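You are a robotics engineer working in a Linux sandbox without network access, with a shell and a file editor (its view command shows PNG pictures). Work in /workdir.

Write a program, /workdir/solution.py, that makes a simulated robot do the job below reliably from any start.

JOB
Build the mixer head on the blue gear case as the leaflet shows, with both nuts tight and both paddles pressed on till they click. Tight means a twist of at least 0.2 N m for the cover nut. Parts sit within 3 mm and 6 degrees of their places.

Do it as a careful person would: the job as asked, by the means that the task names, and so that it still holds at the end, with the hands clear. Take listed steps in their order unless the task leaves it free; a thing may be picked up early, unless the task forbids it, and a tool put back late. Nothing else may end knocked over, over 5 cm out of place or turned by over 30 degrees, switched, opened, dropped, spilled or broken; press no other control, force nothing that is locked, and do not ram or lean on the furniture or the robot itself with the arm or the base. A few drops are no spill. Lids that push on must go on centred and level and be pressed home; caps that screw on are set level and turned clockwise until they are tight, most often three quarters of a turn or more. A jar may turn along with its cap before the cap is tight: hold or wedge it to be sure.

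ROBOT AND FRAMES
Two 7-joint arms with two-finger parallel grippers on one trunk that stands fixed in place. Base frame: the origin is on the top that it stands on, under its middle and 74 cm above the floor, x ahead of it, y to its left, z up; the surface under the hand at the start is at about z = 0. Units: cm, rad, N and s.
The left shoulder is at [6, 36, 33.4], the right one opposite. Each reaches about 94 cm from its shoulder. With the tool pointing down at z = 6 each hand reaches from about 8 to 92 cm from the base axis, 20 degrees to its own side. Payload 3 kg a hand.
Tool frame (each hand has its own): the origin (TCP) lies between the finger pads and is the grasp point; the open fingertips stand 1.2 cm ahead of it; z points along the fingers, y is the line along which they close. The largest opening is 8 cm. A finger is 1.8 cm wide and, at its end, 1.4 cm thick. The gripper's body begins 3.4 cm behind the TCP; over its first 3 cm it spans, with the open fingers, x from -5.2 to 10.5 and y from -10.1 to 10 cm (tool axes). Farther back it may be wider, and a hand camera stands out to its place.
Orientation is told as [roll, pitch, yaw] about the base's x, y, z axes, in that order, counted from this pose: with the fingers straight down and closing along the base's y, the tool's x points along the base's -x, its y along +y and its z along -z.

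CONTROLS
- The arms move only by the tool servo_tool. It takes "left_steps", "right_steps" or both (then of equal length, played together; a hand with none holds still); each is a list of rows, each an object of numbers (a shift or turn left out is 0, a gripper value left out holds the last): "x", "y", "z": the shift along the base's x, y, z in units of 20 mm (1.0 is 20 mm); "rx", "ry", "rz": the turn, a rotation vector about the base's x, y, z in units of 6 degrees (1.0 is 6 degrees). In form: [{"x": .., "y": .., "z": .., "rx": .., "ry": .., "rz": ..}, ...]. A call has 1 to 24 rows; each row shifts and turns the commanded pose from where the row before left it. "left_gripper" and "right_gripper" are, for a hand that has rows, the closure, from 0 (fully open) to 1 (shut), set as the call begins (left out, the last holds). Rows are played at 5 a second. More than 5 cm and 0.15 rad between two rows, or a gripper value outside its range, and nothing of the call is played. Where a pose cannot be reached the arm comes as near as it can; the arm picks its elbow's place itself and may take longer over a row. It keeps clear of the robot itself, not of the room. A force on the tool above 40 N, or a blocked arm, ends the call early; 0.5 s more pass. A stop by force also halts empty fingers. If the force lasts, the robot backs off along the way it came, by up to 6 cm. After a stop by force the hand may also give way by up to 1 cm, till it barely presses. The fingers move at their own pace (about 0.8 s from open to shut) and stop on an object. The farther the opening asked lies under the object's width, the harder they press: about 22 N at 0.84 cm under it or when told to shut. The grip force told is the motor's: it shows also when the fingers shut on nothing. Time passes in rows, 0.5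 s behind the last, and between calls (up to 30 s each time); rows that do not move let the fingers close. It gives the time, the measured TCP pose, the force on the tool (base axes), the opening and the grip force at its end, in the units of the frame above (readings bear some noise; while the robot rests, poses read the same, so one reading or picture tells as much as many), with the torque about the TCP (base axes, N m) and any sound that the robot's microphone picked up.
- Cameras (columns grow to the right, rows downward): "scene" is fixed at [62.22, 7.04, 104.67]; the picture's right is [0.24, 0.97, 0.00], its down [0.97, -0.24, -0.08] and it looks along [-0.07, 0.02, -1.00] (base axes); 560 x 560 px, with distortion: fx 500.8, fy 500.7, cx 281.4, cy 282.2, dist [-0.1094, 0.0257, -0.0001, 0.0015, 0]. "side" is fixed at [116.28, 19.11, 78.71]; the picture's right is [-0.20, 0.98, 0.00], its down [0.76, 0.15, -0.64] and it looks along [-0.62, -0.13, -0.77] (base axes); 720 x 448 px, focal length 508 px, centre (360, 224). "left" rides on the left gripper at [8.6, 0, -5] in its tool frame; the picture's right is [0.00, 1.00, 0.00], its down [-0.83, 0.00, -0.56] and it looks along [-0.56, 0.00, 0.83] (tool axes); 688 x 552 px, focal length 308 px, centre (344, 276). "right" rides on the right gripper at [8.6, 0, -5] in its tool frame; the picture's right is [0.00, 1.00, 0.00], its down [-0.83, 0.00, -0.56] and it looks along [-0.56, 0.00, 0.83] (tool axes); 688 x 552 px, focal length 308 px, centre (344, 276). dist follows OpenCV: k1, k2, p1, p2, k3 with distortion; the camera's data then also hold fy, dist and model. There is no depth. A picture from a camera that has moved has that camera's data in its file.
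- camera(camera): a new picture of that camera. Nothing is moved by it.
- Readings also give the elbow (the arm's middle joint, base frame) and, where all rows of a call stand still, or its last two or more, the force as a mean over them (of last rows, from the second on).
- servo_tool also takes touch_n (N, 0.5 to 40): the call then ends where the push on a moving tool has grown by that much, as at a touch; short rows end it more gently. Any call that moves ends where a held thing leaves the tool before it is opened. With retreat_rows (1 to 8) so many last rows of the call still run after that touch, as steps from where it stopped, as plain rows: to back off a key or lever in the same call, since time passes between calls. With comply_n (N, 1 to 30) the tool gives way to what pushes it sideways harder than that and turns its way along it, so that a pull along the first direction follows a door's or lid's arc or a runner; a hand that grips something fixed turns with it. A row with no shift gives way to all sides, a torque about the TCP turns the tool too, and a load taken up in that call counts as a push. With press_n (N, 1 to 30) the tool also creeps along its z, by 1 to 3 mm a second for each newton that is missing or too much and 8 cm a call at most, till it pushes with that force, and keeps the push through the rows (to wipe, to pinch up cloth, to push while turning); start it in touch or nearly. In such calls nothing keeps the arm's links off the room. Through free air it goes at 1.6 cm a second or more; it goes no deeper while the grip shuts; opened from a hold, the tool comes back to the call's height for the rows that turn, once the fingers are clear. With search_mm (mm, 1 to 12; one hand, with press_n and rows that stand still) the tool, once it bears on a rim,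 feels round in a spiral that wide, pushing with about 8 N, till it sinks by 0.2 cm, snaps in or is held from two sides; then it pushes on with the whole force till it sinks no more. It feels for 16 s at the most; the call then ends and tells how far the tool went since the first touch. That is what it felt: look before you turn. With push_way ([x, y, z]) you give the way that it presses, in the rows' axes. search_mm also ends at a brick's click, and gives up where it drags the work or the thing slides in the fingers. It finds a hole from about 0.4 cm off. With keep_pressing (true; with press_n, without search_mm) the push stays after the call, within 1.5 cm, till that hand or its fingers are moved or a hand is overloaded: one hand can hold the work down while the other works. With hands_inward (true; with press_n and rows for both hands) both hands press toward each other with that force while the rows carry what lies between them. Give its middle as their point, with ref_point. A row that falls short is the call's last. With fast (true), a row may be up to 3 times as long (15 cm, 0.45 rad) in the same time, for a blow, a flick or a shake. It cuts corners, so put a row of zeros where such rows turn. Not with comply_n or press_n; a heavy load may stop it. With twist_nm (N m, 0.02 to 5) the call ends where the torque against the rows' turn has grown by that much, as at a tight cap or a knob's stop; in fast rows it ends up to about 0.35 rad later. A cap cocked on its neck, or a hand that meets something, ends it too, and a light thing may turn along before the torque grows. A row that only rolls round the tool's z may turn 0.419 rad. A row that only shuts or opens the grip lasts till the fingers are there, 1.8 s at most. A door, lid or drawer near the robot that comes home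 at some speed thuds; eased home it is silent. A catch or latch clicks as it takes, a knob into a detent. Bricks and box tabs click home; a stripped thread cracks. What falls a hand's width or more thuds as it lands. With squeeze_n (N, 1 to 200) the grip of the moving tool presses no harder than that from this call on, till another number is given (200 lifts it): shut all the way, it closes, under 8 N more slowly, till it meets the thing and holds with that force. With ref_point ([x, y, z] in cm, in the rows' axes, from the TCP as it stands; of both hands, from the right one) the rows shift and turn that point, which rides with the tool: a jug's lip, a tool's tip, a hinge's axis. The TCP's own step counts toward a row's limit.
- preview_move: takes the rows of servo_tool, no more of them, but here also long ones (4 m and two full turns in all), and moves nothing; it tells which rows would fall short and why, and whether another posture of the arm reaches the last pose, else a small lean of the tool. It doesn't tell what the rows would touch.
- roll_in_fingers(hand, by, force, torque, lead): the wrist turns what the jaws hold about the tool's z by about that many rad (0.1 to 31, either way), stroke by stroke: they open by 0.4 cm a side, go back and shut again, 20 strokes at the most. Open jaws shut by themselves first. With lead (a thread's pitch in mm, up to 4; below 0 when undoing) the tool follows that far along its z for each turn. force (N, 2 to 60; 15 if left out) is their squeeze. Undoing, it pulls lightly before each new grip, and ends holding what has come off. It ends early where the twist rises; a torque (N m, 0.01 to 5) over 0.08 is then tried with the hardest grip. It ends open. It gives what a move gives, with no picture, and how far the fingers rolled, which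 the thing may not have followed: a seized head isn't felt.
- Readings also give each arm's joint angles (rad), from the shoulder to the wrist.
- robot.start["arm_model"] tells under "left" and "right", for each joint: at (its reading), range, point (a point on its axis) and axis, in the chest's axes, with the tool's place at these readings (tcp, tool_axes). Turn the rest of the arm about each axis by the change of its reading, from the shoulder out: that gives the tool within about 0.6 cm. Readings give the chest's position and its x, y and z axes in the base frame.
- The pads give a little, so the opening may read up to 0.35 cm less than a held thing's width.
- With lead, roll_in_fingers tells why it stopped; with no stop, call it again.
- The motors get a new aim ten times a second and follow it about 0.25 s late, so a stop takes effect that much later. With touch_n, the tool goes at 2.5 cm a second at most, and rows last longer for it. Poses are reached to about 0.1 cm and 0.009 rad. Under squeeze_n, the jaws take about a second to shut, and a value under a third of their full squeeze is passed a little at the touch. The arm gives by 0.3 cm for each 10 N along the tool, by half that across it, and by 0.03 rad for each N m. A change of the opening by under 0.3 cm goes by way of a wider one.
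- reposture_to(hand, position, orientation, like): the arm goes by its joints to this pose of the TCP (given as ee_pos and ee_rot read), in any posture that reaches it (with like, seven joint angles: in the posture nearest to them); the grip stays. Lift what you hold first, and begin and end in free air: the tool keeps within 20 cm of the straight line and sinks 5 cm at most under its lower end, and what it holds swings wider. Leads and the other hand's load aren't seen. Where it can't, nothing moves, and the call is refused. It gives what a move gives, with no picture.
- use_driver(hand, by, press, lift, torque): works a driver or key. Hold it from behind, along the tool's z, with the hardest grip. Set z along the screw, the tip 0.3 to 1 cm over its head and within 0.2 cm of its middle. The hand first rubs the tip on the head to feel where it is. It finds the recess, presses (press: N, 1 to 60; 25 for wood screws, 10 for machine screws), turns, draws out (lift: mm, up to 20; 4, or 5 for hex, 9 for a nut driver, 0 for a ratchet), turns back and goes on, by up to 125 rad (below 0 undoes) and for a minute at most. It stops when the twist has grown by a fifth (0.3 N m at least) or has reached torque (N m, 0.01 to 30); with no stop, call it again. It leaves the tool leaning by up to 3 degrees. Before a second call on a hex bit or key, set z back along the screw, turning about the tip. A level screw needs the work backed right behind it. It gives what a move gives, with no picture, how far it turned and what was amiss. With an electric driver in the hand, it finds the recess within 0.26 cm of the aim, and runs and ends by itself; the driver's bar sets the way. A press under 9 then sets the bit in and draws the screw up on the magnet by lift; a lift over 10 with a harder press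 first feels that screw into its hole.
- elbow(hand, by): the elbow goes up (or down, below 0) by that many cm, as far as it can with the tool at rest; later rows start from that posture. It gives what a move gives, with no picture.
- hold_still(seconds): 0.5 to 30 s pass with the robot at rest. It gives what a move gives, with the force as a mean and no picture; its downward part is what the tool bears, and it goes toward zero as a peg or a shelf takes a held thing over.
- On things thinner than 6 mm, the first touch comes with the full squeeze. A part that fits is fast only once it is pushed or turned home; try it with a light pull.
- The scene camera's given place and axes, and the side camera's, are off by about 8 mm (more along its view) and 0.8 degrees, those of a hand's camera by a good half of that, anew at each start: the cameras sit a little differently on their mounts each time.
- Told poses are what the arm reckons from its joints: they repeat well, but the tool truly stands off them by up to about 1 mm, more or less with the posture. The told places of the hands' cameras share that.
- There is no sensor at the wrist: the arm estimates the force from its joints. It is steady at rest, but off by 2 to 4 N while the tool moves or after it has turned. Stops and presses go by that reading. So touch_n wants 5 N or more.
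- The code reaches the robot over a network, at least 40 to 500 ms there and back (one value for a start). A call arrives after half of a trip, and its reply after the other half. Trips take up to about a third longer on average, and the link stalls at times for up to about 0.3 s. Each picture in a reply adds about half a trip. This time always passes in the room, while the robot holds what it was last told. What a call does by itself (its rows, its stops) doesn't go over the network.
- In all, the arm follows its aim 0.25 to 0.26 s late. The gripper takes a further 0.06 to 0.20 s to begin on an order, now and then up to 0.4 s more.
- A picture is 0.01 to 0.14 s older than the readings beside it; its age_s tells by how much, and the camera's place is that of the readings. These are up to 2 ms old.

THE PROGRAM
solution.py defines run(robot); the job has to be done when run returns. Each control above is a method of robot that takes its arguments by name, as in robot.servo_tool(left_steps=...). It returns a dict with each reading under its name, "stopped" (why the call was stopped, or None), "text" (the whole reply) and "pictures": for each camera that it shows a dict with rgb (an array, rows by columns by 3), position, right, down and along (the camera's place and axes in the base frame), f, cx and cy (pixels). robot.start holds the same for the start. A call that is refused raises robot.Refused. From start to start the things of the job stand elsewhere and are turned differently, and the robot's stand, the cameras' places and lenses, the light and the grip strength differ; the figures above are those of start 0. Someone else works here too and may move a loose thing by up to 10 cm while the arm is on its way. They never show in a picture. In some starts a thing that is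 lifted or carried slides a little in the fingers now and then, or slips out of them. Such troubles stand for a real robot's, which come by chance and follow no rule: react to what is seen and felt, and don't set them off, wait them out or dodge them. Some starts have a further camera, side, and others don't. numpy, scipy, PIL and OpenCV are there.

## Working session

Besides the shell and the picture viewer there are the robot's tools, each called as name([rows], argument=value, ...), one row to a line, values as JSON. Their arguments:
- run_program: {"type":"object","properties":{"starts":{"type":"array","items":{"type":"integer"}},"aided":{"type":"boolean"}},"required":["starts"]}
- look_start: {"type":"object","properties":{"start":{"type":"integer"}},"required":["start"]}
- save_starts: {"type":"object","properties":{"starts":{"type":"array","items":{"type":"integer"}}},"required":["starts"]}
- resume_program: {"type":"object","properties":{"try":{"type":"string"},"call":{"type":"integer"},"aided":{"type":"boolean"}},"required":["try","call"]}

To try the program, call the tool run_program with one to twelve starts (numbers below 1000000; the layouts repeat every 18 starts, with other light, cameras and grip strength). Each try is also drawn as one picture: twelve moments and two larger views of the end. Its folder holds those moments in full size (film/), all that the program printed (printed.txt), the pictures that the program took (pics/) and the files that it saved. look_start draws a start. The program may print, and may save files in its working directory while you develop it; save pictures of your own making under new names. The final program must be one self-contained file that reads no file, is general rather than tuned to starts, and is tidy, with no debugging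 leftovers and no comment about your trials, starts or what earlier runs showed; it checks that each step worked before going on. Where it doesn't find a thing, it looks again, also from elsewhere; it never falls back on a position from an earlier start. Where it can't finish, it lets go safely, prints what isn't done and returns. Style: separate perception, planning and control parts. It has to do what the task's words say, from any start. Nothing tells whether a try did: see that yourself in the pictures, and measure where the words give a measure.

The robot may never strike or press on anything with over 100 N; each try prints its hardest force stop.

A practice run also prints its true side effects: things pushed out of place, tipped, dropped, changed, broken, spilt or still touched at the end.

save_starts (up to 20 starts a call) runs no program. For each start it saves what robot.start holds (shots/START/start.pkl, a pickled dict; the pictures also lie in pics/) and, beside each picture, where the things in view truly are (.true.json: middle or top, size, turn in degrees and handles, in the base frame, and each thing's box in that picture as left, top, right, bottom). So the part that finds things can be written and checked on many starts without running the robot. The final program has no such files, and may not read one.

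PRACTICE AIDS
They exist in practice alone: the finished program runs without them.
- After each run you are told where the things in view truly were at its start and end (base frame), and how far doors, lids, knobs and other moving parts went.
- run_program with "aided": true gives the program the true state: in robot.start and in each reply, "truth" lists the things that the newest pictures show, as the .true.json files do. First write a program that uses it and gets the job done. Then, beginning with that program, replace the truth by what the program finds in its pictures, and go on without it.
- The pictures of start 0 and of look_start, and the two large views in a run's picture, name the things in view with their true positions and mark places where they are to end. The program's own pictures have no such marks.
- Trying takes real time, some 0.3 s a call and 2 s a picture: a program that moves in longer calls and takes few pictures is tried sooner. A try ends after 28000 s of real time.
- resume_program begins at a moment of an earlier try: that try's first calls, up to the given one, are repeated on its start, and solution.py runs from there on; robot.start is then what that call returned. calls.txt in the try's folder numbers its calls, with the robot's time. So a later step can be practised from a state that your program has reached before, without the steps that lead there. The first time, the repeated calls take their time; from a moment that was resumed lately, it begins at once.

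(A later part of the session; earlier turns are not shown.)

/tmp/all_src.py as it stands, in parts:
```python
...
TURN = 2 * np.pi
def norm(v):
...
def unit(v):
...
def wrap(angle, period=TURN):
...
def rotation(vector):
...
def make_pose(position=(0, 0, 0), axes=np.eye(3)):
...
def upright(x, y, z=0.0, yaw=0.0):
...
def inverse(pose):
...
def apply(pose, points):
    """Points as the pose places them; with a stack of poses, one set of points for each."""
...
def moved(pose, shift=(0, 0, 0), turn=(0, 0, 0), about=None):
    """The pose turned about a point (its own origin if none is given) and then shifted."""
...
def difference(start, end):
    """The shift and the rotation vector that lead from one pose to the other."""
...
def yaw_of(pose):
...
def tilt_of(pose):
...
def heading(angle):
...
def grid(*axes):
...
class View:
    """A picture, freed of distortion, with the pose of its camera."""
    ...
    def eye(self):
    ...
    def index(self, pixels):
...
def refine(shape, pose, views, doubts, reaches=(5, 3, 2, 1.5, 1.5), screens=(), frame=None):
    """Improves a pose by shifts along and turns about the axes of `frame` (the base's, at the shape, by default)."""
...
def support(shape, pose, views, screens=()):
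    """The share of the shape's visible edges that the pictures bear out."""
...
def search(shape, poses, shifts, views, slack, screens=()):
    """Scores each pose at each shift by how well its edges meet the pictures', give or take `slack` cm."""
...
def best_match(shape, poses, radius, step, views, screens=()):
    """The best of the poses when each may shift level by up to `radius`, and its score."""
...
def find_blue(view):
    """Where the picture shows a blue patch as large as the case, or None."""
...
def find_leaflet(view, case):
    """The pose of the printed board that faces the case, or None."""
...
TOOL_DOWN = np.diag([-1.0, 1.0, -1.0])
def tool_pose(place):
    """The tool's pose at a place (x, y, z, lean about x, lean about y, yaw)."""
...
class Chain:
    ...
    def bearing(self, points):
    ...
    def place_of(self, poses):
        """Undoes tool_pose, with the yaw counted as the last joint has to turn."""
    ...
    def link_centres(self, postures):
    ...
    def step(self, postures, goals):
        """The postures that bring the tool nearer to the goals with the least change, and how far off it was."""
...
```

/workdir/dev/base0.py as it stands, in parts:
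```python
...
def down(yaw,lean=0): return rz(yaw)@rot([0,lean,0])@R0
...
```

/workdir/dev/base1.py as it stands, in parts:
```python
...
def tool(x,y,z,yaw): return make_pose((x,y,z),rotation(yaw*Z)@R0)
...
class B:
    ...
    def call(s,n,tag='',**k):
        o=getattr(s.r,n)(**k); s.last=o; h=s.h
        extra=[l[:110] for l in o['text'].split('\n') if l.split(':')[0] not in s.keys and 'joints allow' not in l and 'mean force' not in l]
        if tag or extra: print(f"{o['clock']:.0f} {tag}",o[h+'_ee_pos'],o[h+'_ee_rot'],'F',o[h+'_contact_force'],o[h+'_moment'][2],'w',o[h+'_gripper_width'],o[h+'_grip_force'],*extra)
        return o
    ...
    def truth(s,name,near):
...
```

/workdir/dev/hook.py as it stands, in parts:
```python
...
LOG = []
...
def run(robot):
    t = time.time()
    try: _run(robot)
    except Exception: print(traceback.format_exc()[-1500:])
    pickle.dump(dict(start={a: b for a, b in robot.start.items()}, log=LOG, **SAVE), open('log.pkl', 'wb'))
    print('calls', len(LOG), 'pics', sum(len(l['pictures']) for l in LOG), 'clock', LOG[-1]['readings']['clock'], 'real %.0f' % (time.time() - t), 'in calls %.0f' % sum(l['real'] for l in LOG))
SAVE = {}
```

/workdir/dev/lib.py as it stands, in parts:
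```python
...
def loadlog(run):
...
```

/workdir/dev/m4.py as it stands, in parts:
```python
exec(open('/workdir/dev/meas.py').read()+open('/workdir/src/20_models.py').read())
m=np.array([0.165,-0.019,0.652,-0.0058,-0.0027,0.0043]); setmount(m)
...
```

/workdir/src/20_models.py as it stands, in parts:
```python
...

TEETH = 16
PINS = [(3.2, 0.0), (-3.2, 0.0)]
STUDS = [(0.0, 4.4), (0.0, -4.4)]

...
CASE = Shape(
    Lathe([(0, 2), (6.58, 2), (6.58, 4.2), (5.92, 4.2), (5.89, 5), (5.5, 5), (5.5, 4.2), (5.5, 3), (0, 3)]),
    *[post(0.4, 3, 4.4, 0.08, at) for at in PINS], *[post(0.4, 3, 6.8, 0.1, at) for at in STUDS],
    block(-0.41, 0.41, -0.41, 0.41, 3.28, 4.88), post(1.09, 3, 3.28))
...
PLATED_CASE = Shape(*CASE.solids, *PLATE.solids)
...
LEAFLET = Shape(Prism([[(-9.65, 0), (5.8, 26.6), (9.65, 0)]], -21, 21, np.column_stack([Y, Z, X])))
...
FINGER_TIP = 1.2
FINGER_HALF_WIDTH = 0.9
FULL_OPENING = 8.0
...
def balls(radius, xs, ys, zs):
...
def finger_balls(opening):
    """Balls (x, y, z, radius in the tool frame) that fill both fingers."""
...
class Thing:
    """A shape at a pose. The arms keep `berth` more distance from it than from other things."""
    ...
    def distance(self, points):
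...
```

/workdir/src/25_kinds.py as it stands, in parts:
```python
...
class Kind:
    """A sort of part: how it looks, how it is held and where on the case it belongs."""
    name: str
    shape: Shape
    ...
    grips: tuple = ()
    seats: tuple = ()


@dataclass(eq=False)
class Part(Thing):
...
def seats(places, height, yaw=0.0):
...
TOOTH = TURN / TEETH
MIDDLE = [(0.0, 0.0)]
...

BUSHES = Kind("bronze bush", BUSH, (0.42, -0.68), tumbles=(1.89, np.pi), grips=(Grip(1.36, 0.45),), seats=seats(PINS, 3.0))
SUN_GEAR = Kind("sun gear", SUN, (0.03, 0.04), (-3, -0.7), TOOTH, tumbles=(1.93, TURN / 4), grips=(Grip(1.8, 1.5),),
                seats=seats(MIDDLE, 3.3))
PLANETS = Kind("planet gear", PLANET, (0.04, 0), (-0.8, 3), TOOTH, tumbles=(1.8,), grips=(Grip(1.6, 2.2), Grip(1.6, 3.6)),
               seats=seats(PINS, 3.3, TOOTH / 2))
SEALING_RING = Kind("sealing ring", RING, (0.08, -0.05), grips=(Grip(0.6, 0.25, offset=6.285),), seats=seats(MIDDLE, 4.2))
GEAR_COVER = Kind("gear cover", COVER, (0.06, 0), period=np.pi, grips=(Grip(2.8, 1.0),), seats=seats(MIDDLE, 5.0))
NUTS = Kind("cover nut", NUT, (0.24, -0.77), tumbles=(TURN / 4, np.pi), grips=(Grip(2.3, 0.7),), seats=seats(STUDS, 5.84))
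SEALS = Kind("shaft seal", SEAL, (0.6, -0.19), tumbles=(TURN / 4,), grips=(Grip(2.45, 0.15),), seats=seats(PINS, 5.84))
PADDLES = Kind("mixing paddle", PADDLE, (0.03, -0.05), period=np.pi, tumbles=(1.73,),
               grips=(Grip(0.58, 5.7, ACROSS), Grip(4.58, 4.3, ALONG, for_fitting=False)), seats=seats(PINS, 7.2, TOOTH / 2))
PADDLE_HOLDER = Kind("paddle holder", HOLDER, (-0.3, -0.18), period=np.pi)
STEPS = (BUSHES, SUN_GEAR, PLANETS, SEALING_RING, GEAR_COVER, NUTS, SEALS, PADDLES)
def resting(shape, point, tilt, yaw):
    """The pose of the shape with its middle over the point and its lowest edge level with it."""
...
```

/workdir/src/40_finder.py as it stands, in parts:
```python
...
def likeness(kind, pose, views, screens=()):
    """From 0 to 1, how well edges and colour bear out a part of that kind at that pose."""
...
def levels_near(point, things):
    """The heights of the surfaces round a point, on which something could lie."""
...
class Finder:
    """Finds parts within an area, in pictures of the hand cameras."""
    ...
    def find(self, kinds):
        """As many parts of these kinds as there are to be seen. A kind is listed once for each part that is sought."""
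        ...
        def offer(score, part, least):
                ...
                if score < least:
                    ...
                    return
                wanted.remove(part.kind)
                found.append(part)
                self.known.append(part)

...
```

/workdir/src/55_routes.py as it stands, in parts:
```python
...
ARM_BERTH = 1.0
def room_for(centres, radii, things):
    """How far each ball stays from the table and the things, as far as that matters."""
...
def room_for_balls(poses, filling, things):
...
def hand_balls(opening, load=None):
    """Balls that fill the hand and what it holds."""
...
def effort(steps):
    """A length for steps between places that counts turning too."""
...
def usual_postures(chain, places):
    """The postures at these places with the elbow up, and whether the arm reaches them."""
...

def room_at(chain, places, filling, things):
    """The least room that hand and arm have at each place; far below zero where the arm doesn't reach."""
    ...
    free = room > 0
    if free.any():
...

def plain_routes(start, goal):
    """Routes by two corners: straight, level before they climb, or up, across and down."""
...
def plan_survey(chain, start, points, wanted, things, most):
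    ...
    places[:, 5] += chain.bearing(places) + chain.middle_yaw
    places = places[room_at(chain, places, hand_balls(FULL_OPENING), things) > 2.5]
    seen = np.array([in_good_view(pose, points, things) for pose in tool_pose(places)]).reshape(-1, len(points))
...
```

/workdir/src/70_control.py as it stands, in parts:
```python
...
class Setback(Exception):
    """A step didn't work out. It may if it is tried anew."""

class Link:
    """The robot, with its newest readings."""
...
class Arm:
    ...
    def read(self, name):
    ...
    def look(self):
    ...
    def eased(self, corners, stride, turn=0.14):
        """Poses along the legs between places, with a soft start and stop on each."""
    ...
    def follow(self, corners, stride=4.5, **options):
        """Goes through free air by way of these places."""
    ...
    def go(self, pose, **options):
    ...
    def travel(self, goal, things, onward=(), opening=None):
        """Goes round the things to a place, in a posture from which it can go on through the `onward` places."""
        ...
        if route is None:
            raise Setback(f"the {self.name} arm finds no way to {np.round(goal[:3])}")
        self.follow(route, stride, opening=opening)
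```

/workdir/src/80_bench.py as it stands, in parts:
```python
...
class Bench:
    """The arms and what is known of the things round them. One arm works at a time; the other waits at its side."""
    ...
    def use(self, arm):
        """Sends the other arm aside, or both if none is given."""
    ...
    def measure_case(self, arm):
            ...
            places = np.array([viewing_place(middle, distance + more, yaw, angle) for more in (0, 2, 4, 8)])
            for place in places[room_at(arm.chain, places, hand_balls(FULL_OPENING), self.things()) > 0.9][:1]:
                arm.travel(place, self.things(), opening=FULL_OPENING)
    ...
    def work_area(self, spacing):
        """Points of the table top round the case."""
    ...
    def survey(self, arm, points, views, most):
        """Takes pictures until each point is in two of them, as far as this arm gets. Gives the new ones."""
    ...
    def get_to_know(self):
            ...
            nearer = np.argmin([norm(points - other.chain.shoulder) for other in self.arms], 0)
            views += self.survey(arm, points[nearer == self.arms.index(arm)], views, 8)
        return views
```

```bash
cd /workdir && sed -n '74,94p' runs/007_start0/printed.txt | grep -v "^\[" | cut -c1-110; python3 - <<'E'
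p='src/55_routes.py'; s=open(p).read()
a=s.index('def room_at'); b=s.index('def plain_routes')
s=s[:a]+'''def awkwardness(chain, places, filling, things):
    """A cost for how cramped and strained hand and arm are at each place; infinite where they can't be there."""
    room, small = room_for_balls(tool_pose(places), filling, things), filling[:, 3] < 1
    cramp = np.maximum(0, np.where(small, 1.5, 2.5) - room) ** 2
    costs = np.where(np.all(room > np.minimum(0.2 * filling[:, 3], 0.4), 1),
                     3 * cramp[:, small].mean(1) + cramp[:, ~small].max(1), np.inf)
    free = np.isfinite(costs)
    if free.any():
        postures, reached = usual_postures(chain, places[free])
        for_arm = room_for(chain.link_centres(postures), chain.balls[:, 3] + ARM_BERTH, things).min(1)
        leeway = np.minimum(postures - chain.limits[0], chain.limits[1] - postures) / (1, 1, 1, 0.5, 1, 1, 2)
        strain = np.sum(np.maximum(0, 0.3 - leeway) ** 2, 1) * 60 + np.maximum(0, 1.1 - postures[:, 3]) ** 2 * 25
        costs[free] += np.where(reached & (for_arm > 0), strain + np.maximum(0, 1.5 - for_arm) ** 2, np.inf)
    return costs


'''+s[b:]
s=s.replace("places[room_at(chain, places, hand_balls(FULL_OPENING), things) > 2.5]","places[awkwardness(chain, places, hand_balls(FULL_OPENING), things) < 0.3]")
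open(p,'w').write(s)
p='src/80_bench.py'; s=open(p).read()
s=s.replace("room_at(arm.chain, places, hand_balls(FULL_OPENING), self.things()) > 0.9","awkwardness(arm.chain, places, hand_balls(FULL_OPENING), self.things()) < 0.3")
s=s.replace('''            views += self.survey(arm, points[nearer == self.arms.index(arm)], views, 8)
        return views
''','''            views += self.survey(arm, points[nearer == self.arms.index(arm)], views, 8)
        self.parts = Finder(views, self.work_area(2), self.things()).find([PADDLE_HOLDER, *self.missing()])

    def missing(self):
        """The kinds of the parts whose places aren't known, once for each such part."""
        known = [part.kind for part in self.parts] + [arm.load.kind for arm in self.arms if arm.load]
        return [kind for kind in STEPS for _ in kind.seats[known.count(kind):]]

    def search_for_missing(self, near=None, radius=14):
        """Looks round a point, or else all over the bench, for the parts whose places aren't known."""
        points, views = self.work_area(2), []
        points[norm(points[:, :2] - self.case.pose[:2, 3]) < 6.5, 2] = levels_near(self.case.middle, self.things()).min()
        points = points if near is None else points[norm(points[:, :2] - near[:2]) < radius]
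        for arm in sorted(self.arms, key=lambda arm: arm is not self.working):
            if self.missing() and len(points):
                views += self.survey(arm, points[::3], views, 8)
                self.parts += Finder(views, points, self.things()).find(self.missing())
''')
open(p,'w').write(s)
p='src/25_kinds.py'; s=open(p).read()
s=s.replace('''    seats: tuple = ()
''','''    seats: tuple = ()
    entry: float = 0.0              # how far above its seat it first meets what it goes on
''')
for a,e in (("seats(PINS, 3.0)",1.4),("seats(MIDDLE, 3.3)",1.6),("seats(PINS, 3.3, TOOTH / 2)",1.25),("seats(MIDDLE, 4.2)",.8),("seats(MIDDLE, 5.0)",3.8),("seats(STUDS, 5.84)",.96),("seats(PINS, 5.84)",2.96),("seats(PINS, 7.2, TOOTH / 2)",1.6)):
    s=s.replace(a,f"{a}, entry={e}")
s=s.replace('''    entry: float''','''    short: float = 0.0              # how far above its seat the hand can bring it straight down
    entry: float''').replace("entry=0.8)","entry=0.8, short=0.55)").replace("entry=0.96)","entry=0.96, short=0.7)")
open(p,'w').write(s)
E
cat > src/60_grasps.py <<'E'


PLAY = 1.2              # how much wider than the part the fingers open to take it
RELEASE_PLAY = 0.6      # and to let it go
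TIP_HEIGHT = 0.17       # the least height of the fingertips over the table
LEANS = np.radians(np.arange(-55, 56, 5))


@dataclass
class Grasp:
    """A grip on a part, with the tool at a yaw and leaning about its closing line."""
    grip: Grip
    yaw: float
    lean: float
    play: float = PLAY
    cost: float = 0.0

    @property
    def opening(self):
        return self.grip.width + self.play

    def pose_on(self, part):
        """The tool's pose, with the middle of the pads on the part and the fingertips clear of the table."""
        axis, closing = part.pose[:3, 2], heading(self.yaw + TURN / 4)
        axes = rotation(self.lean * closing) @ rotation(self.yaw * Z) @ TOOL_DOWN
        pad = grid((-FINGER_HALF_WIDTH, FINGER_HALF_WIDTH), [0], (-0.9, 0.7)) @ axes.T
        middle = part.pose[:3, 3] + (self.grip.tip - (pad @ axis).min()) * axis + self.grip.offset * closing
        floor = apply(part.pose, part.shape.skin)[:, 2].min()
        middle[2] = max(middle[2], max(floor, 0) + TIP_HEIGHT - pad[:, 2].min())
        return make_pose(middle - (FINGER_TIP - 0.7) * axes[:, 2], axes)


def stands(part):
    return tilt_of(part.pose) < 0.15


def grasp_yaws(part, grip):
    """The tool's yaws at which the fingers close level and square to the part's axis."""
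    if grip.spins:
        lines = heading(np.array(grip.spins) + TURN / 4) @ part.pose[:3, :3].T
    elif np.sin(tilt_of(part.pose)) > 0.15:
        lines = np.outer((1, -1), unit(np.cross(part.pose[:3, 2], Z)))
    else:
        return np.arange(0, TURN, TURN / 32)
    return [np.arctan2(y, x) - TURN / 4 for x, y, z in lines if abs(z) < 0.3]


def stand_off(part, pose):
    """How far the tool has to rise from a grasp for the fingertips to be over the part."""
    return apply(part.pose, part.shape.skin)[:, 2].max() + 1.3 - apply(pose, finger_balls(0)[:, :3])[:, 2].min()


def raised(places, height):
    return places + np.multiply.outer(height, np.eye(6)[2])


def possible_grasps(chain, part, things, leans):
    """The grasps that the arm can come down to, each with its cost."""
    found = []
    for rank, grip in enumerate(part.kind.grips):
        grasps = [Grasp(grip, yaw, lean) for yaw in grasp_yaws(part, grip) for lean in leans]
        for play in (PLAY, RELEASE_PLAY):
            if not grasps:
                break
            poses = np.array([grasp.pose_on(part) for grasp in grasps])
            places, filling = chain.place_of(poses), hand_balls(grip.width + play)
            rises = np.array([stand_off(part, pose) for pose in poses])
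            costs = awkwardness(chain, places, filling, things)
            costs[np.min(part.distance(apply(poses, filling[:, :3])) - filling[:, 3], 1) < 0.05] = np.inf
            for share in (0.5, 1):
                left = np.isfinite(costs)
                costs[left] = np.maximum(costs[left], awkwardness(chain, raised(places, share * rises)[left], filling, things))
            found += [replace(grasp, play=play, cost=cost + 5 * grasp.lean ** 2 + rank + 3 * (PLAY - play))
                      for grasp, cost in zip(grasps, costs) if np.isfinite(cost)]
            grasps = [grasp for grasp, cost in zip(grasps, costs) if np.isinf(cost)]
    return found


def turned(pose, step):
    return np.array([pose @ upright(0, 0, 0, yaw) for yaw in np.arange(0, TURN - 0.01, step)])


def seat_choices(chain, kind, grip, held, seat, things):
    """The turns of a seat that suit the part, and what it costs to bring it to each, as it is held in the tool."""
    poses = turned(seat, kind.period or TURN / 32)
    places, filling = chain.place_of(poses @ inverse(held)), hand_balls(grip.width + RELEASE_PLAY)
    return poses, np.max([awkwardness(chain, raised(places, kind.short + rise), filling, things) for rise in (0.15, 1.5)], 0)


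def spot_choices(chain, kind, grip, held, tilt, middle, things):
    """Poses on the free table round a point, and what it costs to set the part down at each, as it is held."""
    spots = middle + grid(*[np.arange(-32, 33, 4)] * 2, [0])
    spots = spots[(norm(spots - middle) < 33) & (np.abs(spots[:, 1] - middle[1]) < 21) & (spots[:, 0] > 18)]
    free = np.min([thing.distance(spots + Z) - 2 * thing.berth for thing in things], 0) - kind.shape.span
    spots, free = spots[free > 1.5], free[free > 1.5]
    closing = held[1, :3]
    roll = np.arctan2(closing[1], closing[0]) if tilt else 0
    stances = [resting(kind.shape, np.zeros(3), tilt, yaw) @ upright(0, 0, 0, side - roll)
               for yaw in np.arange(0, TURN, TURN / 12) for side in ((0, np.pi) if tilt else (0,))]
    stances = [stance for stance in stances if (stance @ inverse(held))[2, 2] < -0.15]
    if not stances or not len(spots):
        return np.zeros((1, 4, 4)), np.full(1, np.inf)
    poses = np.concatenate([make_pose(spots) @ stance for stance in stances])
    costs = awkwardness(chain, raised(chain.place_of(poses @ inverse(held)), 0.1), hand_balls(grip.width + PLAY), things)
    return poses, costs + np.tile(np.maximum(0, 5 - free) ** 2 / 3 + norm(spots - (48, middle[1], 0)) / 15, len(stances))
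E
cat > src/45_track.py <<'E'


def locate(part, views, screens, radius):
    """The pose of a part that rests about where it was last seen, and its likeness there."""
    kind, lying = part.kind, np.sin(tilt_of(part.pose)) > 0.15
    turns = (0, -0.1, 0.1, -0.2, 0.2) if kind.period or lying else (0,)
    poses = [moved(part.pose, turn=turn * Z, about=part.middle) for turn in turns]
    pose, _ = best_match(part.shape, poses, radius, max(0.08, radius / 10), views, screens)
    loose = 0.1 * (lying and len(views) > 1)
    doubts = [0.3, 0.3, loose, loose / 3, loose / 3, 0.15 * (len(turns) > 1)]
    pose = refine(part.shape, pose, views, doubts, (4, 3, 2, 1.5, 1.5), screens)
    return pose, likeness(kind, pose, views, screens)


def settled(part, things):
    """The pose of a part that was seen about upright, set level on the surface under it."""
    levels = levels_near(part.middle, things)
    level = levels[np.abs(levels - part.pose[2, 3]).argmin()]
    if tilt_of(part.pose) > 0.06 or abs(level - part.pose[2, 3]) > 0.4:
        return part.pose
    return resting(part.shape, np.append(part.middle[:2], level), 0, yaw_of(part.pose))


def pose_in_hand(load, view, has_slid):
    """The pose of a held part in the tool frame, and how well the picture bears it out."""
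    spin = 0.08 * bool(load.kind.period)
    doubts = [0.3, 0.1, 0.3, 0.02, 0.15, spin] if has_slid else [0.1, 0.1, 0.002, 0.002, 0.002, spin]
    pose = view.tool @ load.pose
    if has_slid:
        poses = [view.tool @ make_pose(axes=rotation(turn * Y)) @ load.pose for turn in np.arange(-0.4, 0.41, 0.05)]
        shifts = grid(np.arange(-0.9, 0.91, 0.06), [0], np.arange(-0.6, 1.3, 0.06)) @ view.tool[:3, :3].T
        scores = search(load.shape, poses, shifts, [view], 0.05)
        best, shift = np.unravel_index(scores.argmax(), scores.shape)
        pose = moved(poses[best], shifts[shift])
    pose = refine(load.shape, pose, [view], doubts, frame=view.tool)
    return inverse(view.tool) @ pose, support(load.shape, pose, [view])


def on_seat(kind, seat, views, screens):
    """The pose of a part that has been put on its seat, however far down it got, and its likeness there."""
    turns = (0, -0.1, 0.1, -0.2, 0.2) if kind.period else (0,)
    poses = [seat @ upright(0, 0, 0, turn) for turn in turns]
    shifts = grid([0], [0], np.arange(0, kind.entry + 0.2, 0.06))
    scores = search(kind.shape, poses, shifts, views, 0.05, screens)
    best, shift = np.unravel_index(scores.argmax(), scores.shape)
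    doubts = [0.015, 0.015, 0.2, 0.01, 0.01, 0.1 * bool(kind.period)]
    pose = refine(kind.shape, moved(poses[best], shifts[shift]), views, doubts, (3, 2, 1.5, 1.5), screens)
    return pose, likeness(kind, pose, views, screens)
E
cat >> src/70_control.py <<'E'

    def set_fingers(self, opening):
        self.play([self.aim], opening)
        for _ in range(3):
            before = self.opening
            if abs(before - opening) < 0.15 or self.read("grip_force") > 10:
                break
            self.play([self.aim] * 2)
            if abs(self.opening - before) < 0.03:
                break

    def feel(self, shift, force, stride=0.25):
        """Moves till the push has grown by `force`, or by the whole shift. Gives the reply."""
        count = int(norm(shift) / stride) + 1
        return self.play([moved(self.aim, shift * (i + 1) / count) for i in range(count)], touch_n=force)

    def wriggle(self, radius, twist, depth):
        """Bears down and circles ever wider, twisting to and fro, to let a part find its way in."""
        centre = self.aim
        about = centre[:3, 3] if self.load is None else (centre @ self.load.pose)[:3, 3]
        circling = [moved(centre, radius * min(1, 0.3 + i / 12) * heading(i * TURN / 8) - depth * Z,
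                          twist * np.sin(i * TURN / 5) * Z, about) for i in range(17)]
        return self.play([moved(centre, -depth * Z), *circling, moved(centre, -depth * Z)])
E
cat > src/85_handling.py <<'E'


@dataclass
class Plan:
    """Which arm takes a part how. With a tilt, the part is first set down elsewhere at that tilt."""
    arm: Arm
    part: Part
    grasp: Grasp
    cost: float
    tilt: float = None


class Handler:
    """Picks parts up and sets them down."""
    LOOKOUT = 10.5      # a height of the tool at which the fingers pass over any loose part

    def __init__(self, bench):
        self.bench = bench
        self.refused = []

    def grasps(self, part, leans):
        """Plans for all grasps on the part, the cheapest first."""
        plans = []
        for arm in self.bench.arms:
            for grasp in possible_grasps(arm.chain, part, self.bench.things(part), leans):
                place = arm.chain.place_of(grasp.pose_on(part))
                failures = sum(np.exp(-effort(place - other) / 6) for by, other in self.refused if by is arm)
                plans.append(Plan(arm, part, grasp, grasp.cost + 8 * failures + 0.7 * (arm is not self.bench.working)))
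        return sorted(plans, key=lambda plan: plan.cost)

    def plan_to_seat(self, part, seat):
        """The best way to take a part straight to its seat with an upright tool, or None."""
        best = None
        for plan in self.grasps(part, [0.0]) if stands(part) else ():
            if plan.grasp.grip.for_fitting and plan.cost < (best.cost if best else 6):
                held = inverse(plan.grasp.pose_on(part)) @ part.pose
                _, costs = seat_choices(plan.arm.chain, part.kind, plan.grasp.grip, held, seat, self.bench.things(part))
                plan.cost += costs.min()
                best = plan if plan.cost < (best.cost if best else np.inf) else best
        return best

    def plan_to_table(self, part, tilts):
        """The best way to set a part down on a free spot, at the first of the tilts that can be had, or None."""
        plans, bench = self.grasps(part, LEANS), self.bench
        for tilt in tilts:
            best, tried = None, set()
            for plan in plans:
                held = inverse(plan.grasp.pose_on(part)) @ part.pose
                key = plan.arm.name, plan.grasp.grip, round(np.arctan2(held[0, 2], -held[2, 2]) / 0.05)
                if key not in tried and plan.cost < (best.cost if best else np.inf):
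                    tried.add(key)
                    _, costs = spot_choices(plan.arm.chain, part.kind, plan.grasp.grip, held, tilt,
                                            bench.case.pose[:3, 3], bench.things(part))
                    if plan.cost + costs.min() < (best.cost if best else np.inf):
                        best = replace(plan, cost=plan.cost + costs.min(), tilt=tilt)
            if best:
                return best
        return None

    def confirm(self, part, views, radius):
        """Corrects the part's pose from new pictures. If it has gone, looks for it."""
        pose, score = locate(part, views, self.bench.things(part), radius)
        note("seen", part.kind.name, pose[:3, 3], "moved", difference(part.pose, pose)[0], "score", round(score, 2))
        if score < 0.35:
            self.bench.parts.remove(part)
            self.bench.search_for_missing(part.middle)
            raise Setback(f"the {part.kind.name} isn't where it was")
        part.pose = pose

    def aim_at(self, plan):
        """The place of the planned grasp on the part as it is now seen."""
        yaws = np.array(grasp_yaws(plan.part, plan.grasp.grip))
        if not len(yaws):
            raise Setback(f"the {plan.part.kind.name} doesn't lie as it seemed to")
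        plan.grasp.yaw = yaws[np.abs(wrap(yaws - plan.grasp.yaw)).argmin()]
        return plan.arm.chain.place_of(plan.grasp.pose_on(plan.part))

    def approach(self, plan):
        """Brings the open fingers over the part, looking at it on the way down."""
        bench, arm, part = self.bench, plan.arm, plan.part
        bench.use(arm)
        place = self.aim_at(plan)
        rise = stand_off(part, tool_pose(place))
        rises = np.linspace(rise, max(rise + 2.5, self.LOOKOUT - place[2]), 6)
        costs = awkwardness(arm.chain, raised(place, rises), hand_balls(plan.grasp.opening), bench.things())
        lookout = rises[max(0, np.cumprod(costs < costs[0] + 1.5).sum() - 1)]
        try:
            arm.travel(raised(place, lookout), bench.things(), [place], plan.grasp.opening)
        except Setback:
            self.refused.append((arm, place))
            raise
        views = [arm.look()]
        self.confirm(part, views, 1.2)
        arm.follow([raised(self.aim_at(plan), rise)], 2.5)
        views.append(arm.look())
        self.confirm(part, views[-1:] if stands(part) else views, 0.25)

    def take(self, plan):
        """Grips the part and lifts it off what it rests on."""
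        bench, arm, part, grip = self.bench, plan.arm, plan.part, plan.grasp.grip
        self.approach(plan)
        above, place = arm.place, self.aim_at(plan)
        arm.play(arm.eased([above, raised(place, above[2] - place[2] - 0.6), place], 0.45), touch_n=11)
        if arm.pose[2, 3] > place[2] + 0.25:
            self.refused.append((arm, place))
            arm.follow([above])
            raise Setback(f"the fingers met something over the {part.kind.name}")
        arm.set_fingers(0)
        note("grip", arm.opening, arm.read("grip_force"), "off", difference(tool_pose(place), arm.pose))
        if not grip.width - 0.4 < arm.opening < grip.width + 0.25:
            self.refused.append((arm, place))
            arm.set_fingers(max(plan.grasp.opening, arm.opening + RELEASE_PLAY))
            arm.follow([above])
            raise Setback(f"the fingers didn't close on the {part.kind.name} as they should")
        bench.parts.remove(part)
        held = inverse(arm.pose) @ part.pose
        held[1, 3] = (inverse(tool_pose(place)) @ part.pose)[1, 3]
        arm.load = replace(part, pose=held)
        arm.load.pose, self.first_support = pose_in_hand(arm.load, arm.look(), False)
        note("held", held[:3, 3], arm.load.pose[:3, 3], round(self.first_support, 2))
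        arm.follow([raised(arm.place, 1.4)], 0.7)

    def check_hold(self, arm, view):
        """Corrects the pose of the part in the fingers from a picture. Tells whether it has slid."""
        load = arm.load
        steady, steady_support = pose_in_hand(load, view, False)
        slid, slid_support = pose_in_hand(load, view, True)
        has_slid = slid_support > steady_support + 0.1
        note("hold", difference(load.pose, steady)[0], round(steady_support, 2), *difference(load.pose, slid), round(slid_support, 2))
        load.pose = slid if has_slid else steady
        return has_slid

    def bring(self, arm, poses, costs, height):
        """Carries the held part to `height` over the best of the poses that there is a way to. Gives that pose."""
        things, failure = self.bench.things(), Setback(f"there is no room to put the {arm.load.kind.name} down")
        places = arm.chain.place_of(poses @ inverse(arm.load.pose))
        costs = costs + effort(places - arm.place) / 60
        for _ in range(4):
            if np.isinf(costs.min()):
                break
            place, heights = places[costs.argmin()], height + np.arange(0, 9, 0.4)
            filling = hand_balls(arm.opening, arm.load)
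            room = room_for_balls(tool_pose(raised(place, heights)), filling[filling[:, 3] < 1], things).min(1)
            try:
                arm.travel(raised(place, heights[np.argmax(np.minimum.accumulate(room[::-1])[::-1] > 1)]), things, [place])
            except NoWay as no_way:
                failure, costs = no_way, np.where(effort(places - place) < 6, np.inf, costs)
                continue
            return poses[costs.argmin()]
        raise failure

    def release(self, arm, play):
        """Opens the fingers and lifts them off. Gives the part, at the pose at which it was let go."""
        part = replace(arm.load, pose=arm.pose @ arm.load.pose)
        arm.play([moved(arm.aim, (arm.pose[2, 3] - arm.aim[2, 3]) * Z)])
        arm.set_fingers(arm.opening + play)
        arm.load = None
        self.bench.parts.append(part)
        arm.follow([raised(arm.place, stand_off(part, arm.pose) + 0.5)], 1.2)
        return part

    def set_down(self, arm, grip, tilt):
        """Puts the held part on a free spot of the table."""
        bench, load = self.bench, arm.load
        choices = spot_choices(arm.chain, load.kind, grip, load.pose, tilt, bench.case.pose[:3, 3], bench.things())
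        spot = self.bring(arm, *choices, 1.4)
        self.check_hold(arm, arm.look())
        arm.go(moved(spot, 0.7 * Z) @ inverse(load.pose), stride=1)
        arm.feel(-0.8 * Z, 7, 0.15)
        part = self.release(arm, PLAY)
        part.pose = spot
        return part
E
cat > src/90_assembly.py <<'E'


class Assembler:
    """Fits the parts to the case, step by step."""
    ATTEMPTS = 8

    def __init__(self, bench):
        self.bench, self.handler = bench, Handler(bench)

    def loose(self, kind=None):
        return [part for part in self.bench.parts if part.kind.grips and not part.fitted and kind in (None, part.kind)]

    def plan(self, kind, seat):
        """The next move toward filling a seat: a part to the seat, or a part to where it is better to take."""
        handler = self.handler
        if not self.loose(kind):
            self.bench.search_for_missing()
        parts = sorted(self.loose(kind), key=lambda part: norm(part.middle - seat[:3, 3]))
        if not parts:
            raise Setback(f"no loose {kind.name} was found")
        for other in self.loose():
            if other.kind is not kind and rests_on(other, parts[0]):
                return handler.plan_to_table(other, (0, *other.kind.tumbles))
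        plans = [plan for plan in (handler.plan_to_seat(part, seat) for part in parts) if plan]
        if plans:
            return min(plans, key=lambda plan: plan.cost)
        for part in parts:
            plan = handler.plan_to_table(part, (0, *[t for t in kind.tumbles if t < tilt_of(part.pose) - 0.5]))
            if plan:
                return plan
        raise Setback(f"no way was found to take a {kind.name}")

    def line_up(self, arm, seat):
        """Holds the part just over its seat, by a picture that shows both. Gives the seat as this arm reckons it."""
        bench, load = self.bench, arm.load
        view = arm.look()
        self.handler.check_hold(arm, view)
        screens = [*bench.parts, replace(load, pose=view.tool @ load.pose)]
        case = refine(CASE, bench.case.pose, [view], [0.06, 0.06, 0.03, 0, 0, 0.003], (3, 2, 1.5, 1.5), screens)
        note("case", difference(bench.case.pose, case)[0], round(support(CASE, case, [view], screens), 2), "lag", difference(arm.aim, arm.pose)[0])
        seat = moved(seat, difference(bench.case.pose, case)[0] * (1, 1, 0))
        hover = arm.chain.place_of(moved(seat, (load.kind.entry + 0.35) * Z) @ inverse(load.pose))
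        arm.follow([raised(hover, max(0, arm.place[2] - hover[2] - 0.3)), hover], 1)
        note("hover lag", *difference(tool_pose(hover), arm.pose))
        return seat

    @staticmethod
    def gap(arm, seat):
        return (arm.pose @ arm.load.pose)[2, 3] - seat[2, 3] - arm.load.kind.short

    def lower(self, arm, seat, force=7):
        """Lowers the part till it meets something. Gives the reply."""
        reply = arm.feel(-max(0.1, self.gap(arm, seat) + 0.15 + arm.aim[2, 3] - arm.pose[2, 3]) * Z, force, 0.15)
        note("lower", round(self.gap(arm, seat), 2), ((arm.pose @ arm.load.pose) - seat)[:2, 3], arm.read("contact_force"))
        return reply

    def work_in(self, arm, seat, radii):
        """Lowers the part, and wriggles it where it sticks. Tells whether it got all the way down."""
        self.lower(arm, seat)
        for radius in radii:
            gap = self.gap(arm, seat)
            if gap < 0.12:
                break
            arm.wriggle(radius, 0.05, 0.3 + arm.aim[2, 3] - arm.pose[2, 3])
            note("wriggle", round(self.gap(arm, seat), 2), ((arm.pose @ arm.load.pose) - seat)[:2, 3], arm.read("contact_force"))
            self.lower(arm, seat, 5)
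        return self.gap(arm, seat) < 0.12

    def key_on(self, arm, seat):
        """Turns the sun gear tooth by tooth till its hidden square hole meets the shaft."""
        way = -np.sign(arm.place[5] - arm.chain.bearing(arm.place) - arm.chain.middle_yaw)
        for radius, tooth in itertools.product((0.1, 0.2), range(4)):
            hover = moved(seat, (arm.load.kind.entry + 0.2) * Z, way * tooth * TOOTH * Z) @ inverse(arm.load.pose)
            arm.follow([raised(arm.place, hover[2, 3] - arm.place[2]), arm.chain.place_of(hover)], 1)
            if self.work_in(arm, seat, [radius]) or self.gap(arm, seat) < 1.1 and self.work_in(arm, seat, [radius] * 2):
                return True
        return False

    def press_on(self, arm, seat):
        """Presses a paddle down till it clicks, and tries it with a light pull."""
        self.work_in(arm, seat, (0.1, 0.2))
        self.lower(arm, seat, 12)
        return self.gap(arm, seat) < 0.15

    def screw_down(self, arm, seat):
        """Turns the held nut clockwise, stroke by stroke, till it is tight."""
        bench, nut = self.bench, arm.load
        grip_height, opening = nut.pose[2, 3], arm.opening + RELEASE_PLAY
        middle = arm.chain.bearing(arm.place) + arm.chain.middle_yaw
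        first, last = middle + 2.45, middle - 2.45
        gap = nut.kind.short
        for stroke in range(20):
            if stroke:
                arm.set_fingers(opening)
                back = np.r_[seat[:2, 3], seat[2, 3] + gap + grip_height, 0, 0, first]
                arm.play(tool_pose(np.linspace(arm.place, back, int((first - arm.place[5]) / 0.4) + 2)[1:]), fast=True)
                pose, score = on_seat(nut.kind, seat, [arm.look()], [bench.case, *bench.parts])
                note("nut", round(gap, 3), "seen", (pose - seat)[:3, 3] * 10, round(score, 2), "lag", difference(arm.aim, arm.pose)[0], arm.read("moment")[2])
                gap = pose[2, 3] - seat[2, 3]
                arm.aim[2, 3] = arm.pose[2, 3]
                arm.set_fingers(0)
            while arm.place[5] > last + 0.1:
                turn = min(arm.place[5] - last, max(1.0, (gap - 0.06) / PITCH * TURN))
                sink = PITCH * turn / TURN + 0.12 * (gap > nut.kind.short - 0.1)
                count = int(turn / (0.3 if turn > 1 else 0.1)) + 1
                start, moment = arm.aim, arm.read("moment")[2]
                reply = arm.play([moved(start, -sink * (i + 1) / count * Z, -turn * (i + 1) / count * Z) for i in range(count)],
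                                 twist_nm=0.3 + 0.08 * turn)
                note("  turn", round(turn, 2), "moment", moment, arm.read("moment")[2], arm.read("contact_force"), arm.opening)
                gap -= PITCH * turn / TURN
                if reply["stopped"] and gap < 0.1:
                    arm.play([arm.aim] * 3)
                    note("  still", arm.read("moment"))
                    return True
            if gap < 0.03 and stroke > 13:
                break
        return False

    def fit(self, arm, grip, seat):
        """Puts the held part on its seat, lets go, and checks by eye that it is there."""
        bench, kind = self.bench, arm.load.kind
        choices = seat_choices(arm.chain, kind, grip, arm.load.pose, seat, bench.things())
        seat = self.line_up(arm, self.handler.bring(arm, *choices, kind.entry + 1))
        if kind is SUN_GEAR:
            done = self.key_on(arm, seat)
        elif kind is PADDLES:
            done = self.press_on(arm, seat)
        else:
            done = self.work_in(arm, seat, (0.1, 0.2, 0.3)) and (kind is not NUTS or self.screw_down(arm, seat))
        part = self.handler.release(arm, RELEASE_PLAY)
        note("released", arm.read("moment"))
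        part.pose, score = on_seat(kind, seat, [arm.look()], bench.things(part))
        shift, turn = difference(seat, part.pose)
        note("FITTED", kind.name, done, shift, turn, round(score, 2))
        part.fitted = True

    def fill(self, kind, place):
        for _ in range(self.ATTEMPTS):
            seat = self.bench.case.pose @ place
            plan = self.plan(kind, seat)
            note("PLAN", plan.part.kind.name, plan.part.middle, plan.arm.name, "yaw %.2f lean %.2f cost %.1f" % (plan.grasp.yaw, plan.grasp.lean, plan.cost), plan.tilt)
            try:
                self.handler.take(plan)
                if plan.tilt is None:
                    self.fit(plan.arm, plan.grasp.grip, seat)
                    return
                self.handler.set_down(plan.arm, plan.grasp.grip, plan.tilt)
            except Setback as setback:
                note("SETBACK", setback)
                if plan.arm.load:
                    plan.arm.look()
                    near = plan.arm.pose[:3, 3]
                    plan.arm.load = None
                    plan.arm.follow([raised(plan.arm.place, 6)], opening=FULL_OPENING)
                    self.bench.search_for_missing(near)
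        raise Setback(f"a {kind.name} couldn't be fitted")


def rests_on(part, other):
    return other.distance(apply(part.pose, part.shape.skin) - 0.5 * Z).min() < 0


def run(robot):
    bench = Bench(robot)
    note(bench)
    bench.get_to_know()
    assembler = Assembler(bench)
    for kind in STEPS:
        for place in kind.seats:
            assembler.fill(kind, place)
    bench.use(None)
E
python3 - <<'E'
p='/workdir/src/70_control.py'; s=open(p).read()
s=s.replace('''class Link:''','''class NoWay(Setback):
    """The arm found no route and has stayed in free air."""


class Link:''').replace('raise Setback(f"the {self.name} arm finds no way','raise NoWay(f"the {self.name} arm finds no way')
open(p,'w').write(s)
p='/workdir/src/20_models.py'; s=open(p).read()
s=s.replace("TEETH = 16\n","TEETH = 16\nPITCH = 0.125\n")
open(p,'w').write(s)
p='/workdir/src/40_finder.py'; s=open(p).read()
s=s.replace("                wanted.remove(part.kind)\n","                part.pose = settled(part, self.known)\n                wanted.remove(part.kind)\n")
open(p,'w').write(s)
p='/workdir/dev/hook.py'; s=open(p).read()
s=s.replace("    pickle.dump(dict(","    if BENCH: b=BENCH[0]; SAVE.update(mounts={**b.mounts,**{a.name:a.mount for a in b.arms}},case=b.case.pose,leaflet=b.leaflet.pose)\n    pickle.dump(dict(")
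s+='''BENCH = []
def note(*a):
    if isinstance(a[0], Bench): BENCH.append(a[0]); return
    print('#%d %.0fs' % (len(LOG), LOG[-1]['readings']['clock']), *a)
'''
open(p,'w').write(s)
E
cat > dev/t7.py <<'E'
exec(open('/workdir/dev/lib.py').read())
# offline planning check on true layouts
class R:
    class Refused(Exception): pass
def note(*a): pass
KN={k.name:k for k in (*STEPS,PADDLE_HOLDER)}
def fake(n):
    r=R(); r.start=start(n); b=Bench(r); T=truth(n)
    L=[t for t in T if t['name']=='leaflet'][0]; b.leaflet=Thing(LEAFLET,upright(*L['centre'][:2],0,np.radians(L['yaw'])),1.5)
    if os.path.exists(f'/tmp/found{n}.pkl') and n<10:
        b.case=Thing(PLATED_CASE,loadlog(f'00[89]_start{n}')['case']); b.parts=[Part(KN[k].shape,p,kind=KN[k]) for k,p in pickle.load(open(f'/tmp/found{n}.pkl','rb'))]
        for p in b.parts: p.pose=settled(p,b.things(p))
    else:
        v=View(r.start['pictures']['scene']); c=find_blue(v); c[:2]-=find_leaflet(v,c)[:2,3]-L['centre'][:2]; c[1]=2*np.sign(L['centre'][1]); b.case=Thing(PLATED_CASE,upright(*c))
    for t in T:
        k=KN.get(t['name'])
        if k and (k in b.missing() or n>=10): b.parts.append(Part(k.shape,resting(k.shape,np.r_[t['centre'][:2],0],np.radians(t['tilt']),np.radians(t['yaw'])),kind=k))
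    return b
if __name__=='__main__':
  for n in map(int,sys.argv[1:]):
    b=fake(n); A=Assembler(b); o=[]; t=time.time()
    for k in STEPS:
        for pl in k.seats:
            seat=b.case.pose@pl
            for i in range(3):
                try: p=A.plan(k,seat)
                except Setback as e: p=None
                if p is None: o.append(f'**FAIL {k.name} {A.loose(k)[0].middle.round()}'); q=A.loose(k)[0]; q.pose=seat; q.fitted=True; break
                b.working=p.arm
                if p.tilt is None: o.append(f'{p.arm.name[0]}{p.cost:.1f}'); p.part.pose=seat; p.part.fitted=True; break
                held=inverse(p.grasp.pose_on(p.part))@p.part.pose
                P,c=spot_choices(p.arm.chain,p.part.kind,p.grasp.grip,held,p.tilt,b.case.pose[:3,3],b.things(p.part))
                o.append(f'[{p.part.kind.name.split()[-1]} {p.part.middle[:2].round()} {p.arm.name[0]} lean {np.degrees(p.grasp.lean):.0f} c{p.cost:.1f} tilt {p.tilt}]'); p.part.pose=P[c.argmin()]
    print(n,'%.0fs'%(time.time()-t),*o,flush=True)
E
export OMP_NUM_THREADS=1; (python3 dev/t7.py 0 1 2 3 4 5 6 7 8 > /tmp/a.txt & python3 dev/t7.py 9 10 11 12 13 14 15 16 17 >/tmp/b.txt; wait; cat /tmp/a.txt /tmp/b.txt)
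```

```text
   truth cover nut [59.0, 2.4, 6.7] -12.0 0 [5.8, 7.6]
339 still [58.77, 2.28, 7.04] [0.0, 0.009, -2.585] F [0.7, -2.2, -1.8] 0.46 w 2.3 22.1 stops so far: 1, the ha
341 open [58.78, 2.28, 7.03] [0.0, 0.009, -2.586] F [-0.6, 0.1, -6.6] 0.47 w 2.79 0.0 stops so far: 1, the har
342  [58.77, 2.26, 7.01] [0.002, -0.002, -1.782] F [-0.5, 0.8, -6.4] 0.33 w 2.79 0.0 stops so far: 2, the hard
343 grip [58.96, 2.21, 7.06] [0.002, -0.002, -1.783] F [5.7, -2.3, -4.3] 0.38 w 2.3 22.2 stops so far: 2, the 
345  [58.88, 2.03, 7.09] [-0.003, 0.003, 1.211] F [6.9, -4.5, 2.8] -0.38 w 2.28 22.2 stops so far: 2, the hard
347 free [58.9, 2.24, 7.07] [-0.002, -0.004, 1.021] F [4.7, -1.5, -0.2] 0.08 w 2.26 22.2 stops so far: 2, the 
348 grip [58.9, 2.24, 7.06] [0.0, -0.004, 1.019] F [5.6, -0.3, 0.8] 0.07 w 2.26 21.9 stops so far: 2, the hard
349 more [58.9, 2.24, 7.06] [0.002, -0.003, 0.993] F [5.9, -1.6, -0.9] 0.07 w 2.26 21.8 stops so far: 2, the h
350 more [58.89, 2.25, 7.06] [0.0, -0.005, 0.965] F [6.9, -2.2, -0.9] 0.1 w 2.26 21.9 stops so far: 2, the har
351 more [58.88, 2.24, 7.06] [-0.002, -0.002, 0.935] F [4.7, -0.4, -1.6] 0.06 w 2.26 22.0 stops so far: 2, the
352 more [58.85, 2.22, 7.05] [0.0, -0.003, 0.902] F [5.0, -1.5, 0.2] 0.02 w 2.24 22.0 stops so far: 2, the har
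354 more [58.86, 2.23, 7.05] [-0.001, -0.002, 0.882] F [6.6, -1.0, -1.5] 0.34 w 2.23 22.1 stops so far: 2, the
   truth cover nut [59.0, 2.4, 6.7] -11.0 0 [5.8, 7.6]
355 open [58.72, 2.22, 7.03] [0.0, 0.0, 0.867] F [0.6, -0.6, 1.4] -0.03 w 2.81 0.1 stops so far: 2, the hardes
357 free [58.77, 2.3, 7.02] [0.0, -0.002, 0.77] F [1.1, 0.2, -0.5] -0.01 w 2.82 0.0 stops so far: 2, the harde
358 grip [58.85, 2.24, 7.04] [0.0, -0.002, 0.772] F [3.6, -0.8, -2.5] 0.08 w 2.28 22.4 stops so far: 2, the ha
359 twist [58.84, 2.25, 7.04] [0.0, -0.002, 0.749] F [1.8, -1.9, 1.6] -0.12 w 2.28 22.0 stops so far: 2, the h
360 open [58.84, 2.24, 7.04] [0.0, -0.002, 0.749] F [0.6, -2.1, 2.5] 0.03 w 2.77 0.1 stops so far: 2, the hard
0 8s l4.7 l3.9 l0.4 l0.4 l1.0 l5.4 l2.2 l0.4 l4.1 l5.0 l8.7 l0.0 r0.7
1 16s r5.7 r5.9 [gear [85. 10.] l lean -20 c2.8 tilt 0] l0.4 l0.8 r2.1 r5.5 r2.2 r0.4 r0.8 [seal [11. 12.] l lean -10 c3.8 tilt 0] l5.0 [seal [ 2. -8.] r lean -30 c11.6 tilt 0] r5.7 r0.0 r1.1
2 11s l6.3 l5.8 l0.4 l0.1 [gear [ 8. -7.] l lean 35 c3.8 tilt 0] l0.3 [ring [ 8. 20.] l lean 35 c5.4 tilt 0] l5.4 l2.2 l0.5 l1.9 r5.7 r8.7 r0.0 r0.0
3 16s l4.5 l4.6 [gear [11. 10.] l lean -15 c2.3 tilt 0] l0.8 l0.1 l0.3 l5.4 **FAIL gear cover [ 59. -21.   1.] r1.1 r0.7 l5.8 [seal [50. -5.] l lean 5 c6.2 tilt 0] l5.0 r0.7 [paddle [ 57. -28.] r lean 45 c14.0 tilt 0] r0.0
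4 15s l4.7 l5.0 [gear [81.  3.] l lean -15 c1.7 tilt 0] l0.4 l0.2 [gear [93. 18.] l lean -40 c7.3 tilt 0] l0.3 [ring [ 84. -27.] r lean 10 c9.4 tilt 0] r5.4 l2.9 l0.4 l2.6 l5.0 l5.6 l0.1 [paddle [16. 11.] l lean 20 c1.3 tilt 0] l0.0
5 12s r4.5 l5.5 l0.7 l0.1 [gear [ 8. -5.] l lean 40 c4.6 tilt 0] l0.3 l6.0 l2.4 l0.4 r1.1 r5.0 r5.4 r0.0 [paddle [86.  5.] l lean -35 c5.1 tilt 0] l0.1
6 10s l4.5 l3.8 l1.8 l0.4 l1.0 r9.0 l2.9 r1.1 r2.1 r5.9 l6.1 l0.0 [paddle [  8. -17.] l lean -30 c4.0 tilt 0] l0.0
7 7s l4.5 r4.9 r2.2 r0.1 r0.3 r5.4 l3.2 l1.0 r4.7 r5.0 r6.5 r0.0 r0.7
8 10s r4.5 r4.2 [gear [  7. -11.] l lean 35 c3.9 tilt 0] l0.4 l0.1 r1.3 r7.4 r2.5 r0.4 r0.4 r5.0 [seal [82.  3.] l lean -20 c7.2 tilt 0] l5.0 l0.7 **FAIL mixing paddle [66. -4.  1.]
9 8s l4.5 l5.0 l1.0 l0.1 l0.3 l5.4 l3.1 l0.9 r1.5 r7.0 l9.7 l0.7 [paddle [86. 22.] l lean -15 c1.8 tilt 0] l0.0
10 19s r4.8 r4.1 r0.4 r0.1 [gear [ 12. -12.] l lean -20 c2.5 tilt 0] l0.3 l5.4 l2.4 l0.4 [nut [84. 16.] l lean 15 c1.8 tilt 0] l0.4 r5.7 r5.7 [paddle [ 84. -12.] r lean -20 c2.2 tilt 0] r0.0 **FAIL mixing paddle [ 48. -10.   1.]
11 19s r4.9 [bush [ 8. -9.] r lean -20 c2.5 tilt 0] r4.0 l1.1 l0.1 [gear [ 9. -3.] l lean 35 c4.4 tilt 0] l0.3 l5.3 l2.7 r2.6 [nut [ 83. -12.] r lean 15 c1.7 tilt 0] r0.4 r5.0 r8.1 r0.0 l5.5
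12 14s l4.6 [bush [14. -0.] l lean -20 c2.6 tilt 0] l4.0 l0.8 l0.1 r1.0 r5.4 r3.2 r1.1 r1.3 r5.0 [seal [ 90. -11.] r lean 40 c7.4 tilt 0] r5.0 r0.7 **FAIL mixing paddle [90. 10.  4.]
13 9s l6.1 l6.2 l1.3 l0.1 l0.5 r8.3 r2.7 r0.4 r2.4 r5.3 [seal [42. 16.] r lean 20 c6.2 tilt 0] r5.0 r0.0 [paddle [83.  8.] l lean -10 c2.1 tilt 0] l0.0
14 11s r6.4 [bush [ 4. -9.] r lean -25 c4.0 tilt 0] r4.0 r1.8 r0.2 r0.5 r5.4 r2.7 r0.4 l1.5 l5.1 l5.3 [paddle [ 68. -14.] l lean -20 c5.0 tilt 0] l0.0 [paddle [83. -4.] r lean 20 c2.3 tilt 0] r0.0
15 19s l4.5 [bush [ 10. -12.] r lean -15 c3.6 tilt 0] r4.0 [gear [ 11. -21.] l lean -15 c2.7 tilt 0] l0.4 l0.1 [gear [ 8. -4.] l lean 40 c4.9 tilt 0] l0.3 [ring [ 7. 21.] l lean 40 c5.6 tilt 0] l5.4 l2.2 r3.9 [nut [82. -6.] r lean 15 c1.6 tilt 0] r0.4 r5.0 r5.0 r0.0 l1.1
16 11s r4.7 r6.2 r0.4 r0.1 l1.0 l5.4 r3.5 r1.5 r5.3 r8.1 [seal [ 85. -23.] r lean 15 c2.3 tilt 0] r5.0 l1.8 [paddle [85.  8.] l lean 25 c2.7 tilt 0] l0.0
17 8s l5.1 l4.6 [gear [88.  6.] l lean 35 c5.2 tilt 0] l0.4 l0.5 r1.5 [ring [87. -8.] r lean 25 c4.7 tilt 0] r5.4 r2.2 r0.7 r1.0 l6.4 l6.8 l0.0 r0.7
```

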